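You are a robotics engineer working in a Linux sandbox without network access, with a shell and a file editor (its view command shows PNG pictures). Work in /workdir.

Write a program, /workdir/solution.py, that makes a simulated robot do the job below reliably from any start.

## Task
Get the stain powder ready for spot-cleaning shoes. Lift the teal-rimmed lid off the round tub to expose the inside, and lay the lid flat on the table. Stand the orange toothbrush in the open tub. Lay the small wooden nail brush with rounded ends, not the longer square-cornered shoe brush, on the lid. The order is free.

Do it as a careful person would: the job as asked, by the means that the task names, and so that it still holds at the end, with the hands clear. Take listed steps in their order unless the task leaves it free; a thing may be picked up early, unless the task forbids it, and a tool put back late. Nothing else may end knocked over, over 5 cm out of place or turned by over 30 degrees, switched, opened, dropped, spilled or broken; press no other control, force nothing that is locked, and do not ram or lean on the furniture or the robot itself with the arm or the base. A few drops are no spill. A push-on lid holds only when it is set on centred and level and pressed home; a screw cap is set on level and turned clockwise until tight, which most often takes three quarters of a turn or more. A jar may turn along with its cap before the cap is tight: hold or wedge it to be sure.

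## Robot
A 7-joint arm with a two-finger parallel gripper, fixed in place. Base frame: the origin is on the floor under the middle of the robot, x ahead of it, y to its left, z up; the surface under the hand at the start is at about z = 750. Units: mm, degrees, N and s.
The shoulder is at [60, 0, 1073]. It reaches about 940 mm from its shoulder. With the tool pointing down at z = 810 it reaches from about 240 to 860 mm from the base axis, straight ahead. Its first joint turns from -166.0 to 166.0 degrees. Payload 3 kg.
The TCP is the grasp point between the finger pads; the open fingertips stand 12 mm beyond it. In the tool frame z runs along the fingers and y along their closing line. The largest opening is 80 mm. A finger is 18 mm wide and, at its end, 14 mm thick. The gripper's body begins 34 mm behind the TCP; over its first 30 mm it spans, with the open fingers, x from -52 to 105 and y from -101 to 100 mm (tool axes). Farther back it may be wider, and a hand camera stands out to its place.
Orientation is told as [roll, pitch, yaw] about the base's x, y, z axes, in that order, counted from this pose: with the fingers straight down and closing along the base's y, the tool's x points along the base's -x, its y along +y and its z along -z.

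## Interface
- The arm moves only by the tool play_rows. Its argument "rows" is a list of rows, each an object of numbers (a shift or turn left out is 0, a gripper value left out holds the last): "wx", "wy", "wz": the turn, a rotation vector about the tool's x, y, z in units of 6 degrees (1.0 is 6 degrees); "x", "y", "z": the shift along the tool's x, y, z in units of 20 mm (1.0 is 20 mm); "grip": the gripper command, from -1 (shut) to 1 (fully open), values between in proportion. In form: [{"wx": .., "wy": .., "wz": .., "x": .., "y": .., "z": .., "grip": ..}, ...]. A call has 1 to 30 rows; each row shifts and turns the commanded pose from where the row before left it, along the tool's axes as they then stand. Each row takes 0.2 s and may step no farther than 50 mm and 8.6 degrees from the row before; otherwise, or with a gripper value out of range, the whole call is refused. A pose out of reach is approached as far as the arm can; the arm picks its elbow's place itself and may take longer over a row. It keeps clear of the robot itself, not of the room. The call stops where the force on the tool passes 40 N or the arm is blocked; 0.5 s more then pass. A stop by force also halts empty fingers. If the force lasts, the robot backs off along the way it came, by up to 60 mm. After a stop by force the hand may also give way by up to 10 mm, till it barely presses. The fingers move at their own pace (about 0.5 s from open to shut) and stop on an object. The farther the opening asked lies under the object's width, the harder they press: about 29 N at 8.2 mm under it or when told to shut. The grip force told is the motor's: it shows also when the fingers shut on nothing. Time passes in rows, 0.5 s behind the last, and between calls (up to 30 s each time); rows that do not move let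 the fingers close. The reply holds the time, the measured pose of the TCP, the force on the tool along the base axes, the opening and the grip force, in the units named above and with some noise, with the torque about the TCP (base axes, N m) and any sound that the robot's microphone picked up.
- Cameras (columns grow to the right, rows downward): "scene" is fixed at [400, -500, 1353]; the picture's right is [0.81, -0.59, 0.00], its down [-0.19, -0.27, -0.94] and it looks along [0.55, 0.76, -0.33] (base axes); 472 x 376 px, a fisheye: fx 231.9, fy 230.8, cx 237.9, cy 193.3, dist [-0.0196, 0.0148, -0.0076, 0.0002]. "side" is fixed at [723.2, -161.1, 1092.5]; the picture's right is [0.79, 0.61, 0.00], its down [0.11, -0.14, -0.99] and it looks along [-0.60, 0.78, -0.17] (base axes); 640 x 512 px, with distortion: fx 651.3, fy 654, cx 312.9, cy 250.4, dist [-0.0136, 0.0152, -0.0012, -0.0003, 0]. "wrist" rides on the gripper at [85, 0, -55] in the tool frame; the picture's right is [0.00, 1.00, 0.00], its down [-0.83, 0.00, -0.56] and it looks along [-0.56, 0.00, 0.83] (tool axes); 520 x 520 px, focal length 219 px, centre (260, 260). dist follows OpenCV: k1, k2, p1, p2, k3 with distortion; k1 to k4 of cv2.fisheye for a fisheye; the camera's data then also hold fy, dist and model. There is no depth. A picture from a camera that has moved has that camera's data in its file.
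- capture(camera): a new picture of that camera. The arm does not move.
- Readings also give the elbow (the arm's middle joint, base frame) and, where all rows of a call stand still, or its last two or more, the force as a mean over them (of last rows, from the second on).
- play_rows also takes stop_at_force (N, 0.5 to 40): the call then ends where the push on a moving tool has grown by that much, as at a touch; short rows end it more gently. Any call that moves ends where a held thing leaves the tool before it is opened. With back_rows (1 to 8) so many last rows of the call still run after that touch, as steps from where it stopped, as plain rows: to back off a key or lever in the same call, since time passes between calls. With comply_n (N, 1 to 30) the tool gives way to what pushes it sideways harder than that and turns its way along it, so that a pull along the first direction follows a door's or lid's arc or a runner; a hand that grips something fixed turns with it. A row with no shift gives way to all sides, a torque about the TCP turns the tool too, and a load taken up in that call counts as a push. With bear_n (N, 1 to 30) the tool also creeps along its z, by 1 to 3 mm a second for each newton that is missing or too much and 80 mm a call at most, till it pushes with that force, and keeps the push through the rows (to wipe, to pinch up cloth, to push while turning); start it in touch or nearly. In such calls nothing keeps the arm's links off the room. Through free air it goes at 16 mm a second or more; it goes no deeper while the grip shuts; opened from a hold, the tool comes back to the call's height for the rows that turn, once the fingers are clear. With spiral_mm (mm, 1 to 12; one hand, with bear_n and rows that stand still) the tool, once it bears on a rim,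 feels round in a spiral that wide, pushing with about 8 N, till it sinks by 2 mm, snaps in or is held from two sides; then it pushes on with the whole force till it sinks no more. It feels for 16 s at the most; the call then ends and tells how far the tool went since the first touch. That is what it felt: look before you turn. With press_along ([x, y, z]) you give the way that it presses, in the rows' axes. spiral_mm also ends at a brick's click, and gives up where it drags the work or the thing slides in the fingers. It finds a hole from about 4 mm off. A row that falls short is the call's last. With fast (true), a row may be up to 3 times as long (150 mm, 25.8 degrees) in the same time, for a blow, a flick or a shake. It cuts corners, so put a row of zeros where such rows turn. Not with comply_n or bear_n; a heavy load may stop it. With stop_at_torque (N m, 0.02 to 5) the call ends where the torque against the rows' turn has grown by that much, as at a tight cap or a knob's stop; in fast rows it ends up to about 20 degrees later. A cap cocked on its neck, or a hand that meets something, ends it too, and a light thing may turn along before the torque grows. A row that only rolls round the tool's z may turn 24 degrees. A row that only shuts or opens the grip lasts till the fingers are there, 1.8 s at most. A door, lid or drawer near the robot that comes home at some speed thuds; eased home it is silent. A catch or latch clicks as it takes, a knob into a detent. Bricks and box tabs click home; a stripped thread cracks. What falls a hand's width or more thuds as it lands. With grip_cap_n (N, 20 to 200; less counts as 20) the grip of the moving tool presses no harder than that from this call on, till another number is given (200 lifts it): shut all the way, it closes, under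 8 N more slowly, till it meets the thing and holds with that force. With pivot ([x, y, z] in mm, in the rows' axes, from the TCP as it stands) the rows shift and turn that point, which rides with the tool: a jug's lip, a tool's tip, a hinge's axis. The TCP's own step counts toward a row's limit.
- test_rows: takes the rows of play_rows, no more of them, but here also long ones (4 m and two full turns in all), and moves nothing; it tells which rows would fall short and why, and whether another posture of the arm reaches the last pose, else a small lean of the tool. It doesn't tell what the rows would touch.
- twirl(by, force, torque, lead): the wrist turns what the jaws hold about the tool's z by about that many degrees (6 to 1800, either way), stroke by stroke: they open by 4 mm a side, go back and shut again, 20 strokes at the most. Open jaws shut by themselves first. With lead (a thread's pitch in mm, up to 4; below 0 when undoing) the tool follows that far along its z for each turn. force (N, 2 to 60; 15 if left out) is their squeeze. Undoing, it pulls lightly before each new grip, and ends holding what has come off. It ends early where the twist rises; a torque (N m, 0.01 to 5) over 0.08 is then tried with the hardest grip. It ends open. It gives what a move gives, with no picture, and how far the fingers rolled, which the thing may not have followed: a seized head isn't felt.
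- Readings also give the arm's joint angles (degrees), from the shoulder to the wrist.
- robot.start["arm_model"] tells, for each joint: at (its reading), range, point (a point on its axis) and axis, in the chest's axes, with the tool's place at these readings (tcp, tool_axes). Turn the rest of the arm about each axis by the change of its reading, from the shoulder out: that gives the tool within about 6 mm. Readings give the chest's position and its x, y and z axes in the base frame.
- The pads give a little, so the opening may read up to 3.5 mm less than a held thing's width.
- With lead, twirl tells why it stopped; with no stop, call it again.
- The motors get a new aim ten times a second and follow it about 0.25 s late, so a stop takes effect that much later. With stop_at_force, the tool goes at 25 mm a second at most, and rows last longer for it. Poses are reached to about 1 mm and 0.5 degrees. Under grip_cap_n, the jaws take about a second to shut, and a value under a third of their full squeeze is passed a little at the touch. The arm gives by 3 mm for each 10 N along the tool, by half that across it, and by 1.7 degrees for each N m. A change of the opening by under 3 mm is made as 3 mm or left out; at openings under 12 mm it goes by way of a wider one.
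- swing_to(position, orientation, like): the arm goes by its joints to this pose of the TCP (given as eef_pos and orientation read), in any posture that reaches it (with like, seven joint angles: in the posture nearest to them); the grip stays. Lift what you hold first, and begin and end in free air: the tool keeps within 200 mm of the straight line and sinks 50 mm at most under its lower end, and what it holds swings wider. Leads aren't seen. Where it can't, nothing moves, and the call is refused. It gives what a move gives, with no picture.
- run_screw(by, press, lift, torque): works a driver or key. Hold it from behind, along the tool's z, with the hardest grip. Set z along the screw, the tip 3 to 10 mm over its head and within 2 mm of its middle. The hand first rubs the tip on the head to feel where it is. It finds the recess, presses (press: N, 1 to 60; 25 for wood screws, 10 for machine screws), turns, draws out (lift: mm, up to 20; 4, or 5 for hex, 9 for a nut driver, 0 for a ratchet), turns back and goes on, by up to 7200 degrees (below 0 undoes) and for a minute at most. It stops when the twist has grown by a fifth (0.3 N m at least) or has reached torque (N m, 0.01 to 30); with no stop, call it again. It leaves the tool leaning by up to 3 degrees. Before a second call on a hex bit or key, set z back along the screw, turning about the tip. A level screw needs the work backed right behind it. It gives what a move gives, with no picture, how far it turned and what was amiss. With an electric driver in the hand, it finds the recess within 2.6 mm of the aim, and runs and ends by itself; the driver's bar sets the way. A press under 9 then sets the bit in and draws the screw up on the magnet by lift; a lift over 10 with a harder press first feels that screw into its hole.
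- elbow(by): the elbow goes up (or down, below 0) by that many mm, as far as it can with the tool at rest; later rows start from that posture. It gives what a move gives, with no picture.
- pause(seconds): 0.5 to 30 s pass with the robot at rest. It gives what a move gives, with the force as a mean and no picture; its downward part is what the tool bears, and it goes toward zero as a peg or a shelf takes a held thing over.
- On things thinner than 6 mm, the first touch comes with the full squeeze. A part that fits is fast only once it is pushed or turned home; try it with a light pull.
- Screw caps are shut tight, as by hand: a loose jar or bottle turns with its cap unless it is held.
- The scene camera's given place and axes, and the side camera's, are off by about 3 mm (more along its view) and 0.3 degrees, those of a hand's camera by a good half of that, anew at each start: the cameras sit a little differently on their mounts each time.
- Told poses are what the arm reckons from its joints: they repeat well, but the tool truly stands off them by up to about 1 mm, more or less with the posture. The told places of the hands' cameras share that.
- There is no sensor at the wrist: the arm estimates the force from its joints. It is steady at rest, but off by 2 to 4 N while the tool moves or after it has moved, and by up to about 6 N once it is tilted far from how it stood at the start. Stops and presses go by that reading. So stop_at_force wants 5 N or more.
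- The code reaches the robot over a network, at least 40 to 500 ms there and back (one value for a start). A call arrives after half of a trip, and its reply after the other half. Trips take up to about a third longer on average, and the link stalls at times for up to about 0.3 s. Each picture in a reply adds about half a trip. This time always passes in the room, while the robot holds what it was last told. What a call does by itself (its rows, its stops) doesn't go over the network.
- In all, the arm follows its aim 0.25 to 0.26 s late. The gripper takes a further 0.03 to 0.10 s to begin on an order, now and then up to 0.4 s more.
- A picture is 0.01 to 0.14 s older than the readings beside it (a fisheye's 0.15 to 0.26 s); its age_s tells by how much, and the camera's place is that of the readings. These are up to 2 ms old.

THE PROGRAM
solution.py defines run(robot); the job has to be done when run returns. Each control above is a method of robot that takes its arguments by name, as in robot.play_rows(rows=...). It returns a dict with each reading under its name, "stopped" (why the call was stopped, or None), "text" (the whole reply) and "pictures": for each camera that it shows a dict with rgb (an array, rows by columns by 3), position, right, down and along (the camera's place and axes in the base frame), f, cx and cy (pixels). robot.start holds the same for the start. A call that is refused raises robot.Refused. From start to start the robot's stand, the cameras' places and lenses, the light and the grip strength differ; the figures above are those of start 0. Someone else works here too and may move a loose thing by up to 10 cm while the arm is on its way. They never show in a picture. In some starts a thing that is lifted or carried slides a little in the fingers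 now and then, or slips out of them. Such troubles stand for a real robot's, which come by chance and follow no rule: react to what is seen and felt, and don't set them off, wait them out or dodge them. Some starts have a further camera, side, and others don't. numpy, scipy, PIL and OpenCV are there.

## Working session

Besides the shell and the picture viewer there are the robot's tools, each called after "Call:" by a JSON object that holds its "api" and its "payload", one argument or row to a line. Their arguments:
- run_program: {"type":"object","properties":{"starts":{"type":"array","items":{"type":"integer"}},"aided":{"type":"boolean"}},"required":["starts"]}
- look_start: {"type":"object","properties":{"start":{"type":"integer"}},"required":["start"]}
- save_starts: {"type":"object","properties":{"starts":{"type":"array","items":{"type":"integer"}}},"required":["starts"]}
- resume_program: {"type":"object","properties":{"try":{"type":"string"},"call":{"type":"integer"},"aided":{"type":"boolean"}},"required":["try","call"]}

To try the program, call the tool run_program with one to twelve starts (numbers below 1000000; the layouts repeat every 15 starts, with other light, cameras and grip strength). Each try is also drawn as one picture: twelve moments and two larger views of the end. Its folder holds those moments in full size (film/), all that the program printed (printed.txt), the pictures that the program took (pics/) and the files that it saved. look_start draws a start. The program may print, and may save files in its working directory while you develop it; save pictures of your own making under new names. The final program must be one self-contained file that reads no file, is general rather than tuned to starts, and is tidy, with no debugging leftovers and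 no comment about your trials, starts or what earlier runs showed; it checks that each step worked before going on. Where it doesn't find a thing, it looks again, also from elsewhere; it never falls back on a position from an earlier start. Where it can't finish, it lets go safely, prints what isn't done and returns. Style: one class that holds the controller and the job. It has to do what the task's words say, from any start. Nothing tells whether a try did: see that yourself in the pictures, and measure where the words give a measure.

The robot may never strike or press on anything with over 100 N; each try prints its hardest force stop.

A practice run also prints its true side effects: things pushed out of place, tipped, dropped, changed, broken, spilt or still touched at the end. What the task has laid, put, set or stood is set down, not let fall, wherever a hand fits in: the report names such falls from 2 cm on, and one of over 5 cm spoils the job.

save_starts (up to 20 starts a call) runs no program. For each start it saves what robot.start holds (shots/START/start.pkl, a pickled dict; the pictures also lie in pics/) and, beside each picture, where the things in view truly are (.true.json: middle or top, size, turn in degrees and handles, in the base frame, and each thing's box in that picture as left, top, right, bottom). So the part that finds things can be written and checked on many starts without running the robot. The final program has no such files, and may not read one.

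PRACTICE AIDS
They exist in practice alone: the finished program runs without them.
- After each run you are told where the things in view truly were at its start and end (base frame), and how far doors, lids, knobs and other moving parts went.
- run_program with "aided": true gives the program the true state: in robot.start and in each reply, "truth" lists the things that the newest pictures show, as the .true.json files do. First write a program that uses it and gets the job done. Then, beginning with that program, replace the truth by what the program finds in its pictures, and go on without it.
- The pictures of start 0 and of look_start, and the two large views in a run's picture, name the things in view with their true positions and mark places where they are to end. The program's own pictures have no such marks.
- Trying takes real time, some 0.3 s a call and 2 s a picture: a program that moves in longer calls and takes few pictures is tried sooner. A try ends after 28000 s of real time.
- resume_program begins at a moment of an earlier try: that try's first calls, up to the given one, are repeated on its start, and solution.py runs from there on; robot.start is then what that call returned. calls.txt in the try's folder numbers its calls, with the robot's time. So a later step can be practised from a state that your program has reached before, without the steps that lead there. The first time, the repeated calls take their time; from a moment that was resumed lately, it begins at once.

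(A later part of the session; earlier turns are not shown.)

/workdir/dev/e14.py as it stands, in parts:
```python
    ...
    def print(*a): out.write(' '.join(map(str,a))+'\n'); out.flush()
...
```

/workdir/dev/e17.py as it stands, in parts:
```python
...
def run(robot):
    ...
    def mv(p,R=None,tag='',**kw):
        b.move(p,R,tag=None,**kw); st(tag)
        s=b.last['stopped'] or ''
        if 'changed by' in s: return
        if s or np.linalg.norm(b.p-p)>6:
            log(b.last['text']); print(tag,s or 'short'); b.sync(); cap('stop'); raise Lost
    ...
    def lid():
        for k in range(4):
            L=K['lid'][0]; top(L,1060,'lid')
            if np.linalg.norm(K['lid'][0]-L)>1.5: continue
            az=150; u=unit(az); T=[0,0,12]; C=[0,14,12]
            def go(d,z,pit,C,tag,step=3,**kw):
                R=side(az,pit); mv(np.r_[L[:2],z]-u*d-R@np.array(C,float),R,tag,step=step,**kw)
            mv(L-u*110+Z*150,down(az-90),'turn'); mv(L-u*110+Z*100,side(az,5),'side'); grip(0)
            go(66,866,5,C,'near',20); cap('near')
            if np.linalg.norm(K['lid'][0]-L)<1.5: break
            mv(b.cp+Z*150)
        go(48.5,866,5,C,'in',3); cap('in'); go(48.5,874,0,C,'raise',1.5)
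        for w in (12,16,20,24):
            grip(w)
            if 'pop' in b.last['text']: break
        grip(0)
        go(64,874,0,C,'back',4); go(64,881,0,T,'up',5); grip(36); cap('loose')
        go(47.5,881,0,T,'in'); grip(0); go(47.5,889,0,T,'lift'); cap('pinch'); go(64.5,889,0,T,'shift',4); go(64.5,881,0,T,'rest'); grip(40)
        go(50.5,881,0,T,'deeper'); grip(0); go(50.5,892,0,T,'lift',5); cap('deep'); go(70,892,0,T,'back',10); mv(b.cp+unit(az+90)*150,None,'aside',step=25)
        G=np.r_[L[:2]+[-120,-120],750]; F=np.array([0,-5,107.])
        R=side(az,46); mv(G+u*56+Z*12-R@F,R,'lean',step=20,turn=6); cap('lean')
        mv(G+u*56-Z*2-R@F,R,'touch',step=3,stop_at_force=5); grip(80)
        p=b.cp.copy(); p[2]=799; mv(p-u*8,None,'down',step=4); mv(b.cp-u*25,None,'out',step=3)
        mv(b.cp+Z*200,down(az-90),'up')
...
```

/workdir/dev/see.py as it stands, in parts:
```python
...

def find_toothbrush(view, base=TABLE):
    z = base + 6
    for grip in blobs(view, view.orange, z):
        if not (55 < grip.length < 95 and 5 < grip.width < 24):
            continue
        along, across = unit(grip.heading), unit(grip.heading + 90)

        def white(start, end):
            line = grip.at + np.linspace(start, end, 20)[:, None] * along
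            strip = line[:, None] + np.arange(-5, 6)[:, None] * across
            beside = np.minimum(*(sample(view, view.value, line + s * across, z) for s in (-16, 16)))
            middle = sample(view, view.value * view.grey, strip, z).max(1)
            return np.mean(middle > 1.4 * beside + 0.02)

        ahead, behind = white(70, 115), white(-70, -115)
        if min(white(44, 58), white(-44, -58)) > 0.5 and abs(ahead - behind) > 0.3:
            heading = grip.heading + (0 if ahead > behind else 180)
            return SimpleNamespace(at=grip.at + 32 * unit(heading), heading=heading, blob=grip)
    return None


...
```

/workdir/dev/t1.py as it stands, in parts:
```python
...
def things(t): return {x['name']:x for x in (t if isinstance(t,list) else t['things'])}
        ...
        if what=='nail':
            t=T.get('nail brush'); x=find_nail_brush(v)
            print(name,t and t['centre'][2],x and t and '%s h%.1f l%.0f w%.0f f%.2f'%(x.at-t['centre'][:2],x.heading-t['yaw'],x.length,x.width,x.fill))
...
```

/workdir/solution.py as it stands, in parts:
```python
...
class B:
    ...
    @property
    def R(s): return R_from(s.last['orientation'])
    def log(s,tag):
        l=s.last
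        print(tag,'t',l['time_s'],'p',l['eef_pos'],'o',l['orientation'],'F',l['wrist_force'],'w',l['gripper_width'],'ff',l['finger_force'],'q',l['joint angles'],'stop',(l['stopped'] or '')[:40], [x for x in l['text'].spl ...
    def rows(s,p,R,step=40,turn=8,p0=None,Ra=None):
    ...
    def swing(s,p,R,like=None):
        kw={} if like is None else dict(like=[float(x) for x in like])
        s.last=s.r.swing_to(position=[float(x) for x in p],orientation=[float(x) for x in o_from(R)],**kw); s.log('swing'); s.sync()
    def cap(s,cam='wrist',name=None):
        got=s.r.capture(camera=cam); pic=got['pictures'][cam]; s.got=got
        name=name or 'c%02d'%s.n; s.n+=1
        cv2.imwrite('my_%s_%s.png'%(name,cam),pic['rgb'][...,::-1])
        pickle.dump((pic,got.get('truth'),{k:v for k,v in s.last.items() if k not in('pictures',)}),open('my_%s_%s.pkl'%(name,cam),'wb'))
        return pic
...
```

```bash
cd /workdir; cat > dev/sol.py <<'E'
"""Opens the stain powder tub, lays the nail brush on the lid and stands the toothbrush in the tub.

Lengths are in mm and angles in degrees. A pose is [x, y, z, roll, pitch, yaw] of the TCP, and a
heading is a level direction, counted from the base's x. All seeing is done by the wrist camera.
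"""
from itertools import product
from types import SimpleNamespace

import cv2
import numpy as np
from scipy import ndimage
from scipy.spatial.transform import Rotation

TABLE = 750.0
RIM = TABLE + 125
TUB_RADIUS, LID_RADIUS, LID_HEIGHT = 52.0, 56.0, 9.0
LID_ON_TUB, LID_ON_TABLE = RIM + 4, TABLE + LID_HEIGHT
TRAVEL_HEIGHT = TABLE + 330
MAP_CELL = 5.0
TRIES = 7

# Camera places from which the table is searched, and the arm's posture for working over it.
LOOKOUTS = [(200, 470), (330, 450), (80, 440), (220, 560), (460, 450)]
READY_POSE, READY_JOINTS = [330, 450, 1110, 0, 34, 0], [55, 0, 5, 105, 30, 90, 55]
AROUND_MAST = [[-350, 330, 1200, 0, 0, 20], [-340, 20, 1200, 0, 0, 45], [-50, 10, 1200, 0, 0, 45]]

# Points and boxes in the tool frame.
CAMERA = (85, 0, -55)
FINGERTIP = (0, 0, 12)
UPPER_FINGER_EDGE = (0, 14, 12)
HELD_LID_FAR_EDGE = (0, -5, 107)
HAND_BOXES = [((-27, -102, -105), (27, 102, -35)), ((-52, -17, -90), (106, 17, -35)),
              ((-45, -45, -260), (45, 45, -105))]


# Geometry

def axes(angles):
    """The tool's axes, as columns, at this roll, pitch and yaw."""
    return Rotation.from_euler('xyz', angles, degrees=True).as_matrix() @ np.diag([-1.0, 1.0, -1.0])


def pose(point, angles, tool_point=(0, 0, 0)):
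    """The pose that brings a point of the tool frame to a point of the room."""
    return np.r_[point - axes(angles) @ tool_point, angles]


def shifted(place, xy=(0, 0), z=0):
    return place + np.r_[xy, z, 0, 0, 0]


def sideways(heading, dip):
    """Angles with the fingers one above the other, pointing along the heading and dipping."""
    return [90 - dip, 0, heading - 90]


def unit(heading):
    return np.stack([np.cos(np.radians(heading)), np.sin(np.radians(heading))], -1)


def bearing(xy):
    return float(np.degrees(np.arctan2(xy[1], xy[0])))


def wrist_yaw(yaw, xy):
    """The same yaw, counted around the middle of the wrist's range over that spot."""
    middle = bearing(xy) + 45
    return (yaw - middle + 180) % 360 - 180 + middle


def distance(a, b):
    return np.linalg.norm(np.subtract(a, b), axis=-1)


def grid(centre, half, cell):
    steps = np.arange(-half, half + cell / 2, cell)
    return np.stack(np.meshgrid(steps, steps, indexing='ij'), -1) + centre


def at_height(xy, z):
    return np.concatenate([xy, np.full(np.shape(xy)[:-1] + (1,), z)], -1)


def clearance(points, place, opening):
    """How far the hand stays from the nearest of the points; below zero where it meets one."""
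    local = (points[distance(points, place[:3]) < 300] - place[:3]) @ axes(place[3:])
    fingers = ((-9, -opening / 2 - 16, -35), (9, opening / 2 + 16, 12))
    return min(np.maximum(low - local, local - high).max(1).min(initial=100) for low, high in HAND_BOXES + [fingers])


# Pictures

def project(view, points):
    local = (points - view.position) @ view.axes.T
    return local[..., :2] / np.maximum(local[..., 2:], 1.0) * view.f + view.centre


def rays(view, pixels):
    return at_height((pixels - view.centre) / view.f, 1.0) @ view.axes


def onto_plane(view, pixels, z):
    ray = rays(view, pixels)
    return view.position[:2] + ray[..., :2] * (z - view.position[2]) / np.minimum(ray[..., 2:], -0.05)


def sample(view, layer, xy, z):
    """What a layer of the picture shows at these spots of the level z."""
    pixels = project(view, at_height(xy, z))
    return ndimage.map_coordinates(layer.astype(np.float32), [pixels[..., 1], pixels[..., 0]], order=1)


def read_picture(picture, gain, place, opening):
    """Sorts a wrist picture into colours; `seen` is the part that the hand doesn't hide."""
    view = SimpleNamespace(position=np.array(picture['position']), f=picture['f'], rgb=picture['rgb'],
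                           axes=np.array([picture['right'], picture['down'], picture['along']]),
                           centre=np.array([picture['cx'], picture['cy']]))
    rgb = cv2.GaussianBlur((picture['rgb'] * gain / 255).astype(np.float32), (0, 0), 0.7)
    hue, saturation, view.value = cv2.split(cv2.cvtColor(rgb, cv2.COLOR_RGB2HSV))
    hand = np.zeros(hue.shape, np.uint8)
    hand[420:] = 1
    sections = ((12, 9, 0, 13), (-10, 9, 0, 14), (-38, 16, -4, 38))
    for side in (-1, 1):
        finger = [(x, side * (opening / 2 + y), z) for z, half, *ys in sections for x in (-half, half) for y in ys]
        outline = project(view, place[:3] + finger @ axes(place[3:]).T)
        cv2.fillConvexPoly(hand, cv2.convexHull(outline.astype(np.int32)), 1)
    view.seen = cv2.dilate(hand, np.ones((17, 17), np.uint8)) == 0
    view.tealness = (rgb[..., 1] + rgb[..., 2]) / 2 - rgb[..., 0]
    view.teal = (hue > 155) & (hue < 210) & (saturation > 0.25) & (view.value > 0.1) & view.seen
    view.orange = (hue > 8) & (hue < 28) & (saturation > 0.5) & (view.value > 0.2)
    view.wood = (hue > 27) & (hue < 60) & (saturation > 0.31) & (view.value > 0.15)
    view.grey = (saturation < 0.2) & view.seen
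    return view


def patches(view, mask, z):
    """The patches of a mask that are wholly in view, as rectangles on the level z."""
    mask = cv2.morphologyEx(mask.astype(np.uint8), cv2.MORPH_OPEN, np.ones((3, 3), np.uint8))
    inner = ndimage.binary_erosion(view.seen)
    for contour in cv2.findContours(mask, cv2.RETR_EXTERNAL, cv2.CHAIN_APPROX_NONE)[0]:
        pixels = contour[:, 0]
        outline = onto_plane(view, pixels, z).astype(np.float32)
        moments = cv2.moments(outline)
        if moments['m00'] < 100 or not inner[pixels[:, 1], pixels[:, 0]].all():
            continue
        heading = np.degrees(np.arctan2(2 * moments['mu11'], moments['mu20'] - moments['mu02'])) / 2
        frame = unit([heading, heading + 90])
        low, high = (outline @ frame.T).min(0), (outline @ frame.T).max(0)
        yield SimpleNamespace(at=(low + high) / 2 @ frame, heading=heading, length=high[0] - low[0],
                              width=high[1] - low[1], fill=moments['m00'] / np.prod(high - low))


def find_nail_brush(view):
    """The wooden back that is about 95 by 36 mm; the shoe brush is far longer."""
    fitting = [back for back in patches(view, view.wood, TABLE + 28)
               if 80 < back.length < 118 and 14 < back.width < 54 and back.fill > 0.7]
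    return min(fitting, key=lambda back: abs(back.length - 95) + abs(back.width - 36), default=None)


def find_toothbrush(view):
    """A lying orange grip between a white butt and a long white neck; it heads to the bristles."""
    def white_share(grip, start, end):
        line = grip.at + np.linspace(start, end, 20)[:, None] * unit(grip.heading)
        across = unit(grip.heading + 90)
        middle = sample(view, view.value * view.grey, line[:, None] + np.arange(-5, 6)[:, None] * across, z)
        beside = np.minimum(*(sample(view, view.value, line + side * across, z) for side in (-16, 16)))
        return np.mean(middle.max(1) > 1.4 * beside + 0.02)

    z = TABLE + 6
    for grip in patches(view, view.orange, z):
        if not (50 < grip.length < 95 and 5 < grip.width < 26):
            continue
        ahead, behind = white_share(grip, 70, 115), white_share(grip, -70, -115)
        if min(white_share(grip, 42, 54), white_share(grip, -42, -54)) > 0.4 and abs(ahead - behind) > 0.3:
            heading = grip.heading + (0 if ahead > behind else 180)
            return SimpleNamespace(at=grip.at + 34 * unit(heading), heading=heading)
    return None


def fit_circle(view, layer, centre, radius, z):
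    """The centre of the circle, near the given one, at which the layer falls off outward."""
    spokes = unit(np.arange(0, 360, 4.0))
    for reach in (8, 5):
        radii = np.arange(radius - reach, radius + reach, 0.25)
        xy = centre + radii[:, None] * spokes[:, None]
        slope = ndimage.gaussian_filter1d(sample(view, layer, xy, z), 3, order=1, axis=1, mode='nearest')
        unhidden = sample(view, view.seen & ~view.wood & ~view.orange, xy, z).min(1) > 0.99
        points = (centre + radii[slope.argmin(1), None] * spokes)[unhidden]
        keep = np.ones(len(points), bool)
        for limit in (5, 3, 2, 2):
            if keep.sum() < 48:
                return None
            fit = np.linalg.lstsq(at_height(2 * points[keep], 1.0), (points[keep] ** 2).sum(1), rcond=None)[0]
            centre, size = fit[:2], np.sqrt(fit[2] + fit[:2] @ fit[:2])
            keep = abs(distance(points, centre) - size) < limit
    return centre if abs(size - radius) < 4 else None


def find_disc(view, layer, colour, radius, z):
    """A round thing on the level z that has this colour just inside its edge."""
    def swept(values, kernel):
        return cv2.filter2D(values, -1, kernel.astype(np.float32), borderType=cv2.BORDER_CONSTANT)

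    xy, offsets = grid(view.position[:2], 400, 2), grid([0, 0], radius + 4, 2)
    slope = np.stack(np.gradient(sample(view, layer, xy, z)), -1)
    slope *= (sample(view, view.seen, xy, z) / (distance(slope, 0) + 0.01))[..., None]
    edge, band = abs(distance(offsets, 0) - radius) < 2, abs(distance(offsets, 0) - radius + 7.5) < 4.5
    roundness = -sum(swept(slope[..., i], edge * offsets[..., i]) for i in (0, 1)) / edge.sum() / radius
    roundness *= swept(sample(view, colour, xy, z), band) / band.sum() > 0.55
    best = np.unravel_index(roundness.argmax(), roundness.shape)
    centre = fit_circle(view, layer, xy[best], radius, z) if roundness[best] > 0.38 else None
    return None if centre is None else SimpleNamespace(at=centre)


def find_lid(view, z):
    return find_disc(view, view.tealness, view.teal, LID_RADIUS - 1, z)


def find_open_tub(view):
    pale = view.grey & (view.value > 1.3 * np.median(view.value[view.seen]))
    return find_disc(view, view.value, pale, TUB_RADIUS, RIM)


def toothbrush_stands(views, tub):
    """Whether the orange grip, as two views place it, is above the tub's bottom and within its rim."""
    across, sums = np.zeros((3, 3)), np.zeros(3)
    for view in views:
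        pixels = np.argwhere(view.orange & view.seen)[:, ::-1]
        pixels = pixels[distance(onto_plane(view, pixels, RIM), tub.at) < TUB_RADIUS + 30]
        if len(pixels) < 25:
            return False
        ray = rays(view, np.median(pixels, 0))
        normal = np.eye(3) - np.outer(ray, ray) / (ray @ ray)
        across, sums = across + normal, sums + normal @ view.position
    grip = np.linalg.solve(across, sums)
    return distance(grip[:2], tub.at) < TUB_RADIUS and TABLE + 70 < grip[2] < RIM + 60


def stereo_points(left, right):
    """Points of the room, from two views taken side by side."""
    base = right.position - left.position
    across = base / np.linalg.norm(base)
    down = np.cross(left.axes[2], across)
    down /= np.linalg.norm(down)
    common = SimpleNamespace(axes=np.array([across, down, np.cross(across, down)]), f=left.f, centre=left.centre)
    sight = rays(common, np.stack(np.indices(left.seen.shape)[::-1], -1))
    maps = [project(view, view.position + 100 * sight).astype(np.float32) for view in (left, right)]
    pair = [cv2.remap(view.rgb, pixels, None, cv2.INTER_CUBIC) for view, pixels in zip((left, right), maps)]
    matcher = cv2.StereoSGBM_create(8, 80, 5, P1=600, P2=2400, disp12MaxDiff=1, uniquenessRatio=10,
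                                    speckleWindowSize=100, speckleRange=1, mode=cv2.STEREO_SGBM_MODE_HH)
    disparity = matcher.compute(*pair) / 16
    rows, columns = np.nonzero((disparity >= 8) & left.seen)
    disparity = disparity[rows, columns]
    points = left.position + sight[rows, columns] * (left.f * np.linalg.norm(base) / disparity)[:, None]
    points = points[right.seen[rows, np.maximum(columns - disparity, 0).astype(int)]]
    level = points[abs(points[:, 2] - TABLE) < 25, 2]
    return points + [0, 0, TABLE - np.median(level) if len(level) else 0]


def map_heights(points, spots):
    """The highest point over each spot of a grid, without lone specks; zero where nothing was seen."""
    cells = np.round((points[:, :2] - spots[0, 0]) / MAP_CELL).astype(int)
    inside = ((cells >= 0) & (cells < len(spots))).all(1)
    heights = np.zeros(spots.shape[:2])
    np.maximum.at(heights, tuple(cells[inside].T), points[inside, 2])
    return ndimage.median_filter(ndimage.grey_closing(heights, 2), 3)


def outside(thing, spots, length, width):
    """How far the spots lie outside a thing's outline, taken as a bar with round ends."""
    along = unit(getattr(thing, 'heading', 0))
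    reach = (length - width) / 2
    nearest = np.clip((spots - thing.at) @ along, -reach, reach)[..., None] * along
    return distance(spots - thing.at, nearest) - width / 2


def near_end(view, mask, thing, z):
    """How far a coloured part reaches from the thing's supposed middle toward the camera, or None."""
    toward = unit(thing.heading) * np.sign((view.position[:2] - thing.at) @ unit(thing.heading))
    reaches = np.arange(-20.0, 110.0)
    strip = thing.at + reaches[:, None, None] * toward + np.arange(-4, 5)[:, None] * unit(thing.heading + 90)
    coloured = reaches[sample(view, mask, strip, z).mean(1) > 0.5]
    return coloured[-1] if len(coloured) > 15 else None


# What is known of the things: length, width and height as they lie, and how the brushes are held.
SIZES = {'tub': (112, 112, 130), 'lid': (112, 112, 10), 'nail brush': (95, 36, 34), 'toothbrush': (190, 15, 17)}
GRIPS = {'nail brush': SimpleNamespace(find=find_nail_brush, z=TABLE + 25, opening=60, widths=(28, 42)),
         'toothbrush': SimpleNamespace(find=find_toothbrush, z=TABLE + 12, opening=40, widths=(3, 20))}


class Job:
    """The controller and the three steps. A step that goes wrong raises RuntimeError and is begun anew."""

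    def __init__(self, robot):
        self.robot = robot
        white = np.median(robot.start['pictures']['wrist']['rgb'][470:515, 120:400], (0, 1))
        self.gain = white.mean() / white
        self.lid_is_loose = False
        self.held = None
        self.lookout = 0
        self.things, self.done = {}, set()
        self.spots = self.heights = None
        self.note(robot.start)
        self.aim = self.place

    # The arm

    def note(self, reply):
        roll, pitch, yaw = reply['orientation']
        self.place = np.r_[reply['eef_pos'], roll, pitch, wrist_yaw(yaw, reply['eef_pos'])]
        self.opening = reply['gripper_width']
        if any('heard' in line and 'pop' in line for line in reply['text'].splitlines()):
            self.lid_is_loose = True
        return reply['stopped']

    def move(self, goal, step=40, touch=None, loaded=False):
        """Goes straight to a pose, and tells whether a push of `touch` newtons ended the way.

        A loaded tool stands off its aim, so there the readings don't correct it.
        """
        way = goal - self.aim
        count = int(max(1, np.ceil(np.linalg.norm(way[:3]) / step), np.ceil(abs(way[3:]).sum() / 8)))
        path, rows = np.linspace(self.aim, goal, count + 1), []
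        for before, after in zip(path, path[1:]):
            into_tool = axes(before[3:]).T
            turn = Rotation.from_matrix(into_tool @ axes(after[3:])).as_rotvec(degrees=True)
            values = np.r_[into_tool @ (after - before)[:3] / 20, turn / 6]
            rows.append(dict(zip(('x', 'y', 'z', 'wx', 'wy', 'wz'), values.tolist())))
        guard = {'stop_at_force': touch} if touch else {}
        for first in range(0, count, 30):
            stopped = self.note(self.robot.play_rows(rows=rows[first:first + 30], **guard))
            aim = path[min(first + 30, count)]
            off = distance(aim[:3], self.place[:3])
            askew = np.degrees(Rotation.from_matrix(axes(aim[3:]).T @ axes(self.place[3:])).magnitude())
            self.aim = self.place if stopped or (not loaded and (off > 2 or askew > 1)) else aim
            if stopped and touch and 'changed by' in stopped:
                return True
            if stopped or off > 10 or askew > 5:
                self.aim = self.place
                raise RuntimeError(stopped or 'the arm fell short of its aim')
        return False

    def feel_way(self, goal, step=5):
        """Moves slowly where nothing ought to be met."""
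        if self.move(goal, step, touch=8):
            raise RuntimeError('something is in the way')

    def travel(self, goal):
        """Goes up, over and down to a pose in free air."""
        height = max(TRAVEL_HEIGHT, goal[2])
        if self.aim[2] < TRAVEL_HEIGHT - 5:
            self.move(shifted(self.aim, z=TRAVEL_HEIGHT - self.aim[2]), 25)
        self.move(shifted(goal, z=height - goal[2]), 30)
        self.move(goal, 25)

    def grip(self, opening):
        self.note(self.robot.play_rows(rows=[{'grip': opening / 40 - 1}]))

    def check_hold(self):
        if abs(self.opening - self.held.width) > 4:
            raise RuntimeError(f'the {self.held.name} has slipped')

    def release(self, opening):
        self.grip(opening)
        self.held = None

    def swing_to_work(self):
        """Takes the working posture; if the robot's own mast bars the swing, goes round that first."""
        for detour in ([], AROUND_MAST):
            try:
                for waypoint in detour:
                    self.move(np.array(waypoint, float))
                self.note(self.robot.swing_to(position=READY_POSE[:3], orientation=READY_POSE[3:], like=READY_JOINTS))
                self.aim = self.place
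                return
            except (RuntimeError, self.robot.Refused):
                continue

    def recover(self):
        """Puts back what the hand still holds, and withdraws."""
        if self.held and self.opening > 2:
            self.travel(shifted(self.held.origin, z=40))
            self.move(shifted(self.held.origin, z=-3), 3, touch=6)
            self.release(self.held.opening)
        self.held = None
        back = -30 * axes(self.aim[3:])[:, 2]
        self.move(shifted(self.aim, back[:2], back[2] + 5), 8)

    # Looking

    def look(self):
        return read_picture(self.robot.capture(camera='wrist')['pictures']['wrist'], self.gain, self.place, self.opening)

    def survey(self):
        """Finds the things from above, maps what stands around them and notes which steps are done."""
        views = []
        self.grip(80)
        for go, side in ((self.travel, -40), (self.move, 40)):
            spot = np.add(LOOKOUTS[self.lookout % len(LOOKOUTS)], (0, side))
            go(pose(at_height(spot, TABLE + 470), [0, 18, 0], CAMERA))
            views.append(self.look())
        self.spots = grid(views[0].position[:2] + (50, 40), 450, MAP_CELL)
        self.heights = map_heights(stereo_points(*views), self.spots)

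        def found(find, *arguments):
            return next(filter(None, (find(view, *arguments) for view in views[::-1])), None)

        closed_tub = found(find_lid, LID_ON_TUB)
        lid, tub = (None, closed_tub) if closed_tub else (found(find_lid, LID_ON_TABLE), found(find_open_tub))
        brushes = {name: found(grip.find) for name, grip in GRIPS.items()}
        self.things = {name: thing for name, thing in {'tub': tub, 'lid': lid, **brushes}.items() if thing}
        checks = {'lid': lid and tub,
                  'nail brush': lid and brushes['nail brush'] and distance(brushes['nail brush'].at, lid.at) < 30,
                  'toothbrush': tub and not brushes['toothbrush'] and toothbrush_stands(views, tub)}
        self.done = {name for name, holds in checks.items() if holds}

    def surveyed(self, name):
        if name not in self.things:
            self.lookout += 1
            raise RuntimeError(f'the {name} is not in sight')
        return self.things[name]

    def heights_without(self, left_out):
        """The height map with the known things drawn in by their sizes, and one of them left out."""
        heights = self.heights.copy()
        gaps = {name: outside(thing, self.spots, *SIZES[name][:2]) for name, thing in self.things.items()}
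        for name, gap in gaps.items():
            heights[(gap < 20) & (heights > TABLE - 15) & (heights < TABLE + SIZES[name][2] + 25)] = TABLE
        for name, gap in gaps.items():
            if name != left_out:
                heights[gap < 2] = np.maximum(heights[gap < 2], TABLE + max(SIZES[name][2], 17))
        return heights

    def obstacles(self, left_out):
        heights = self.heights_without(left_out)
        levels = np.arange(TABLE + 16, TABLE + 330, 12)
        return np.concatenate([at_height(self.spots[heights > z], z + 4) for z in levels])

    def room(self, left_out):
        """For each spot of the map, how far bare table reaches all round it."""
        heights = self.heights_without(left_out)
        bare = ndimage.binary_closing(abs(heights - TABLE) < 16, iterations=2) & (heights < TABLE + 16)
        return ndimage.distance_transform_edt(bare) * MAP_CELL

    def hover_over(self, name, find, z, yaw):
        """Looks down on the tub or lid until two looks agree that it stands still, and gives its middle."""
        at, go, lift = self.things[name].at, self.travel, 210
        for _ in range(6):
            go(pose(at_height(at - 25 * unit(yaw), z + lift), [0, 0, yaw], CAMERA))
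            thing, go = find(self.look()), self.move
            if not thing:
                lift += 60
            elif distance(thing.at, at) < 6:
                return thing.at
            else:
                at = thing.at
            if lift > 400:
                break
        raise RuntimeError(f'the {name} is no longer where it was')

    # The lid

    def choose_side(self, tub):
        """The heading along which the level hand gets to the tub with the most room."""
        points = self.obstacles('tub')

        def merit(turn):
            heading = bearing(tub) + 70 + turn
            places = [pose(at_height(tub - out * unit(heading), RIM - 9), sideways(heading, 5), UPPER_FINGER_EDGE)
                      for out in (46, 66)]
            return min(12, *(clearance(points, place, 30) for place in places)) - abs(turn) / 5

        return bearing(tub) + 70 + max(np.arange(-30, 21, 5), key=merit)

    def choose_lid_spot(self, tub, heading):
        """Bare table near the tub, with room for the lid and for the hand that lays it."""
        points, room = self.obstacles('lid'), self.room('lid')[::3, ::3]
        spots = self.spots[::3, ::3]
        fitting = (room > LID_RADIUS + 15) & (distance(spots, tub) > 150) & (distance(spots, tub) < 260)
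        if not fitting.any():
            self.lookout += 1
            raise RuntimeError('no room for the lid is in sight')

        def merit(option):
            spot, space = option
            places = [pose(at_height(spot - out * unit(heading), TABLE + 49), sideways(heading, 46)) for out in (20, 55)]
            gap = min(clearance(points, place, 80) for place in places)
            return min(space - LID_RADIUS, gap, 40) - distance(spot, tub) / 20

        return max(zip(spots[fitting], room[fitting]), key=merit)[0]

    def pry_lid(self, beside):
        """Brings the shut fingers up under the lid's edge and spreads them until it pops."""
        self.move(beside(TUB_RADIUS, RIM - 9, 5, UPPER_FINGER_EDGE), 3, loaded=True)
        self.move(beside(TUB_RADIUS, RIM - 1, 0, UPPER_FINGER_EDGE), 1.5, loaded=True)
        for opening in (12, 16, 20, 24, 28):
            if not self.lid_is_loose:
                self.grip(opening)
        self.grip(0)
        self.move(beside(68, RIM - 1, 0, UPPER_FINGER_EDGE), 4, loaded=True)
        if not self.lid_is_loose:
            raise RuntimeError('the lid has not come loose')

    def pinch_lid(self, place, opening):
        self.grip(opening)
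        self.move(place, 3, loaded=True)
        self.grip(0)
        if 5 < self.opening < 14:
            self.held = SimpleNamespace(name='lid', origin=place, opening=opening, width=self.opening)
        else:
            self.release(opening)
        return self.held

    def push_lid_back(self, tub, heading):
        """Slides a lid that has hopped away from the hand back over the middle of the tub."""
        outer, inner = (pose(at_height(tub + out * unit(heading), RIM - 3), [0, 0, heading], FINGERTIP) for out in (88, 62))
        if clearance(self.obstacles('tub'), outer, 0) > 5:
            self.recover()
            self.grip(0)
            self.travel(shifted(outer, z=30))
            self.feel_way(outer)
            self.move(inner, 2, touch=8)
            self.move(outer, 10)

    def take_off_lid(self):
        """Pops the lid, pinches its edge from the side, takes a deeper hold and lays it on the table."""
        tub = self.surveyed('tub').at
        heading = self.choose_side(tub)
        ahead, spot = unit(heading), self.choose_lid_spot(tub, heading)
        # The fingers push the tub on a little, so that it ends at a known distance from them.
        tub = self.hover_over('tub', lambda view: find_lid(view, LID_ON_TUB), LID_ON_TUB, 0) + 5.5 * ahead

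        def beside(out, z, dip=0, tool_point=FINGERTIP):
            return pose(at_height(tub - out * ahead, z), sideways(heading, dip), tool_point)

        self.grip(0)
        self.move(pose(at_height(tub - 115 * ahead, RIM + 150), [0, 0, heading - 90]))
        self.move(pose(at_height(tub - 115 * ahead, RIM + 100), sideways(heading, 5)))
        if not self.lid_is_loose:
            self.move(beside(72, RIM + 30, 5, UPPER_FINGER_EDGE), 20)
            self.feel_way(beside(72, RIM - 9, 5, UPPER_FINGER_EDGE))
            self.pry_lid(beside)
        self.move(beside(80, RIM + 6), 12)
        if not self.pinch_lid(beside(51, RIM + 6), 36):
            self.push_lid_back(tub, heading)
            raise RuntimeError("the fingers missed the lid's edge")
        for out, z in ((51, RIM + 14), (68, RIM + 14), (68, RIM + 6)):
            self.move(beside(out, z), 4, loaded=True)
        if not self.pinch_lid(beside(54, RIM + 6), 40):
            raise RuntimeError('the deeper hold on the lid failed')
        self.move(beside(54, RIM + 28), 5)
        self.check_hold()
        self.lay_lid(spot, heading)

    def lay_lid(self, spot, heading):
        """Sets the lid's far edge on the table, then lets the near edge down on the lower finger."""
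        ahead = unit(heading)
        far_edge = spot + 49 * ahead
        self.move(pose(at_height(far_edge, RIM + 23), sideways(heading, 0), HELD_LID_FAR_EDGE), 25)
        self.move(pose(at_height(far_edge, TABLE + 30), sideways(heading, 46), HELD_LID_FAR_EDGE), 15)
        self.check_hold()
        self.move(pose(at_height(far_edge, TABLE - 3), sideways(heading, 46), HELD_LID_FAR_EDGE), 3, touch=5)
        self.release(80)
        self.move(shifted(self.aim, -8 * ahead, TABLE + 49 - self.aim[2]), 4)
        self.move(shifted(self.aim, -25 * ahead), 3)

    # The brushes

    def choose_hold(self, name, thing, holds):
        """The best (turn, shift, lean) of these that leaves the hand room, or None.

        The hand is turned against the brush's heading, the brush's middle lies `shift` beyond the TCP
        as the camera sees it, and the hand leans about its closing line.
        """
        points, merits = self.obstacles(name), {}
        for turn, shift, lean in holds:
            place = self.hold_pose(name, thing, (turn, shift, lean))
            gap, twist = clearance(points, place, GRIPS[name].opening), abs(place[5] - bearing(place) - 45)
            if gap > 6 and twist < 142:
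                merits[turn, shift, lean] = min(gap, 22) - abs(shift) / 5 - abs(lean) / 4 - abs(place[5]) / 90
        return max(merits, key=merits.get, default=None)

    @staticmethod
    def hold_pose(name, thing, hold):
        turn, shift, lean = hold
        yaw = wrist_yaw(thing.heading + turn, thing.at)
        return pose(at_height(thing.at - shift * unit(yaw), GRIPS[name].z), [0, lean, yaw])

    def pick_up(self, name, hold):
        """Takes a brush, once a close look has shown it lying still where it was surveyed."""
        if not hold:
            self.lookout += 1
            raise RuntimeError(f'the hand has no room at the {name}')
        grip, thing = GRIPS[name], self.things[name]
        self.grip(grip.opening)
        self.travel(shifted(self.hold_pose(name, thing, hold), z=68))
        for leeway in (12, 3):
            seen = grip.find(self.look())
            turned = seen and (seen.heading - thing.heading + 90) % 180 - 90
            if not seen or distance(seen.at, thing.at) > leeway or abs(turned) > leeway:
                raise RuntimeError(f'the {name} is no longer where it was')
            thing = SimpleNamespace(at=seen.at, heading=thing.heading + turned)
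            place = self.hold_pose(name, thing, hold)
            self.move(shifted(place, z=68))
        if name == 'toothbrush':
            self.feel_way(shifted(place, z=7))
            self.move(shifted(place, z=-2), 2, touch=5)
        else:
            self.feel_way(place)
        self.grip(0)
        self.held = SimpleNamespace(name=name, origin=self.aim, opening=grip.opening, width=self.opening)
        if not grip.widths[0] < self.opening < grip.widths[1]:
            self.release(grip.opening)
            raise RuntimeError(f'the fingers missed the {name}')
        view = self.look()
        self.move(shifted(self.aim, z=30), 10)
        self.check_hold()
        return thing, view

    def set_down(self, place):
        self.move(shifted(place, z=30), 20)
        self.check_hold()
        touched = self.move(shifted(place, z=-6), 3, touch=6)
        if touched and self.aim[2] > place[2] + 22:
            raise RuntimeError(f'something is under the {self.held.name}')
        self.release(self.held.opening)
        self.move(shifted(self.aim, z=60), 15)

    def lay_nail_brush(self):
        name, lid = 'nail brush', self.surveyed('lid')
        hold = self.choose_hold(name, self.surveyed(name), product((0, 180), (0, 15, -15, 28, -28), (0, 20, -15)))
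        thing, view = self.pick_up(name, hold)
        end = near_end(view, view.wood, thing, TABLE + 34)
        if end is None or abs(end - 52) > 15:
            raise RuntimeError('the nail brush is not held as planned')
        points, yaw = self.obstacles(name), self.aim[5]
        middle = self.hover_over('lid', lambda view: find_lid(view, LID_ON_TABLE), LID_ON_TABLE + 60, yaw)
        places = [self.hold_pose(name, SimpleNamespace(at=middle, heading=heading), (0, *hold[1:]))
                  for heading in bearing(lid.at) + np.arange(-75, 166, 15)]
        place = max(places, key=lambda option: min(clearance(points, shifted(option, z=20), 60), 25) - abs(option[5] - yaw) / 30)
        self.move(shifted(place, z=self.aim[2] - place[2]), 25)
        self.set_down(shifted(place, z=LID_HEIGHT))

    def shift_toothbrush(self, butt_hold):
        """Lays a toothbrush whose butt is hemmed in on a spot where the hand can get at it."""
        name, thing = 'toothbrush', self.things['toothbrush']
        hold = self.choose_hold(name, thing, product((0, 180), (0, 30, 45), (0, 20)))
        points, room = self.obstacles(name), self.room(name)
        options = []
        for spot, turn in product(grid(thing.at, 150, 30).reshape(-1, 2), (0, 25, -25, 90, -90) if hold else ()):
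            laid = SimpleNamespace(at=spot, heading=thing.heading + turn)
            cells = (spot + np.linspace(-95, 95, 9)[:, None] * unit(laid.heading) - self.spots[0, 0]) / MAP_CELL
            places = [self.hold_pose(name, laid, each) for each in (hold, butt_hold)]
            if (ndimage.map_coordinates(room, cells.T, order=0).min() > 30
                    and all(abs(place[5] - bearing(place) - 45) < 135 for place in places)):
                gap = min(25, *(clearance(points, place, 40) for place in places))
                options.append((gap - distance(spot, thing.at) / 50 - abs(turn) / 20, places[0]))
        self.pick_up(name, hold if options else None)
        place = max(options, key=lambda option: option[0])[1]
        self.travel(shifted(place, z=60))
        self.set_down(place)

    def stand_toothbrush(self):
        """Takes the toothbrush by its butt, tips it upright and lowers its head into the powder."""
        name, butt_hold = 'toothbrush', (0, 67, 0)
        self.surveyed('tub')
        if not self.choose_hold(name, self.surveyed(name), [butt_hold]):
            self.shift_toothbrush(butt_hold)
            return
        thing, view = self.pick_up(name, butt_hold)
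        end = near_end(view, view.orange, thing, TABLE + 13)
        if end is None or abs(end - 69) > 10:
            raise RuntimeError('the toothbrush is not held as planned')
        head = (-162 + end - 69, 0, 6.5)
        tub = self.hover_over('tub', find_open_tub, RIM + 30, self.aim[5])
        heading = bearing(tub) + 75

        def head_at(ahead, z):
            return pose(at_height(tub + ahead * unit(heading), z), [0, 78, heading - 180], head)

        self.move(head_at(0, RIM + 30), 25)
        self.check_hold()
        self.feel_way(head_at(0, RIM - 40), 8)
        self.move(head_at(17, TABLE + 35), 12)
        self.move(head_at(17, TABLE - 2), 3, touch=5)
        self.move(shifted(self.aim, z=1))
        self.grip(self.held.width + 6)
        self.release(60)
        self.move(shifted(self.aim, -45 * unit(heading), 45), 10)

    # The whole job

    def run(self):
        steps = {'lid': self.take_off_lid, 'nail brush': self.lay_nail_brush, 'toothbrush': self.stand_toothbrush}
        tries = dict.fromkeys(steps, TRIES)
        self.swing_to_work()
        for _ in range(len(steps) * TRIES + 3):
            try:
                self.survey()
                left = [name for name in steps if name not in self.done and tries[name]]
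                if not left or not (tries['lid'] or 'lid' in self.done):
                    break
                tries[left[0]] -= 1
                steps[left[0]]()
            except (RuntimeError, self.robot.Refused) as trouble:
                print(f'Trouble: {trouble}')
                try:
                    self.recover()
                except (RuntimeError, self.robot.Refused) as further:
                    print(f'Trouble while withdrawing: {further}')
        goals = {'lid': 'the lid lies on the table', 'nail brush': 'the nail brush lies on the lid',
                 'toothbrush': 'the toothbrush stands in the tub'}
        for name, goal in goals.items():
            print(f'Done: {goal}.' if name in self.done else f'NOT done: it is not seen that {goal}.')


def run(robot):
    Job(robot).run()
E
cat > dev/harness.py <<'E'


# ---- practice harness (not part of the final program) ----
import pickle, inspect, time as _time
class _Spy:
    def __init__(s, robot):
        s.r = robot; s.start = robot.start; s.Refused = robot.Refused; s.out = open('log.txt', 'w'); s.n = 0; s.k = 0; s.last = robot.start
    def log(s, *a): s.out.write(' '.join(map(str, a)) + '\n'); s.out.flush()
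    def truth(s, l):
        t = l.get('truth'); txt = ''
        if t:
            for x in (t if isinstance(t, list) else t['things']):
                sh = {'stain powder tub': 'tub', 'lid': 'lid', 'nail brush': 'nail', 'toothbrush': 'tooth'}.get(x['name'])
                if sh and 'yaw' in x: txt += ' %s%s y%d t%d' % (sh, str([int(round(v)) for v in x['centre']]).replace(' ', ''), x['yaw'], x['tilt'])
        return txt
    def __getattr__(s, name):
        def call(**kw):
            who = [f for f in inspect.stack(0)[1:6] if f.function not in ('move', 'note', 'feel_way', 'travel', 'grip', 'look', 'release')][0]
            tag = '%s:%d' % (who.function[:10], who.lineno); s.k += 1
            try: l = getattr(s.r, name)(**kw)
            except s.Refused as e: s.log(s.k, tag, name, 'REFUSED', str(e)[:200]); raise
            if name == 'capture':
                pic = l['pictures']['wrist']; nm = 'my_%02d_%s' % (s.n, who.function); s.n += 1
                pickle.dump((pic, l.get('truth'), {k: v for k, v in s.last.items() if k != 'pictures'}), open(nm + '.pkl', 'wb'))
                s.log(s.k, tag, 'PIC', nm, s.truth(l))
            else:
                s.last = l
                s.log(s.k, tag, l['time_s'], str([int(round(v)) for v in l['eef_pos']] + [int(round(v)) for v in l['orientation']]).replace(' ', ''), 'w', l['gripper_width'], s.truth(l),
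                      (l['stopped'] or '')[:60], [x for x in l['text'].split('\n') if 'heard' in x] or '', 'q', str([int(x) for x in l['joint angles']]).replace(' ', ''))
            return l
        return call
def run(robot):
    spy = _Spy(robot)
    import builtins
    def pr(*a): spy.log('PRINT', *a); builtins.print(*[str(x)[:70] for x in a])
    globals()['print'] = pr
    job = Job(spy)
    if 'tweak' in globals(): tweak(job, spy)
    job.run()
E
cat dev/sol.py dev/harness.py > solution.py; python -c "import ast;ast.parse(open('solution.py').read())"; wc -l dev/sol.py
```

```text
719 dev/sol.py
```

Call:
{"api": "run_program", "payload": {
  "starts": [3],
  "aided": true
}}

```text
start 3: the program ran to its end; ended at 408 s after 235 calls; force stops 3, the hardest at 40 N; side effects: none; picture: runs/032_start3/film.png
truly, at the start (base frame, mm): stain powder tub middle [180.0, 570.0, 813.0], turned 0.0 degrees; toothbrush middle [380.0, 450.0, 758.0], turned 0.0 degrees; nail brush middle [360.0, 580.0, 767.0], turned 0.0 degrees; lid middle [180.0, 570.0, 874.0], turned 0.0 degrees
truly, at the end (base frame, mm): stain powder tub middle [176.0, 572.0, 813.0], turned 1.0 degrees; toothbrush middle [374.0, 430.0, 758.0], turned 30.0 degrees; nail brush middle [167.0, 427.0, 770.0], turned 37.0 degrees; lid middle [169.0, 423.0, 755.0], turned 128.0 degrees; shoe rack middle [381.0, 896.0, 1148.0], turned 0.0 degrees; scrubber handle middle [471.0, 661.0, 803.0], turned to 14.9 degrees (shut 0.0, open 80.0); black trainer middle [303.0, 924.0, 1282.0], turned 0.0 degrees
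truly, parts that move: scrubber handle turns from 0 (shut) to 80 (open) degrees: 14.9 at the start, 14.9 to 14.9 on the way, 14.9 at the end; right box flap turns from -255 (shut) to 0 (open) degrees: 0.1 at the start, 0.1 to 0.1 on the way, 0.1 at the end; front box flap turns from -245 (shut) to 0 (open) degrees: 0.1 at the start, 0.1 to 0.1 on the way, 0.1 at the end
Trouble: stopped in row 1: the held thing left the tool; the commanded
Trouble: the toothbrush is not held as planned
Trouble while withdrawing: stopped in row 15: the force on the tool pa
Trouble: the toothbrush is no longer where it was
Trouble: the toothbrush is not held as planned
Trouble while withdrawing: stopped in row 15: the force on the tool pa
Trouble: the toothbrush is not held as planned
Trouble while withdrawing: stopped in row 9: the held thing left the t
Trouble: stopped in row 4: the held thing left the tool; the commanded
Trouble: stopped in row 10: the held thing left the tool; the commande
Trouble: stopped in row 5: the force on the tool passed its limit at 4
Done: the lid lies on the table.
Done: the nail brush lies on the lid.
NOT done: it is not seen that the toothbrush stands in the tub.
```

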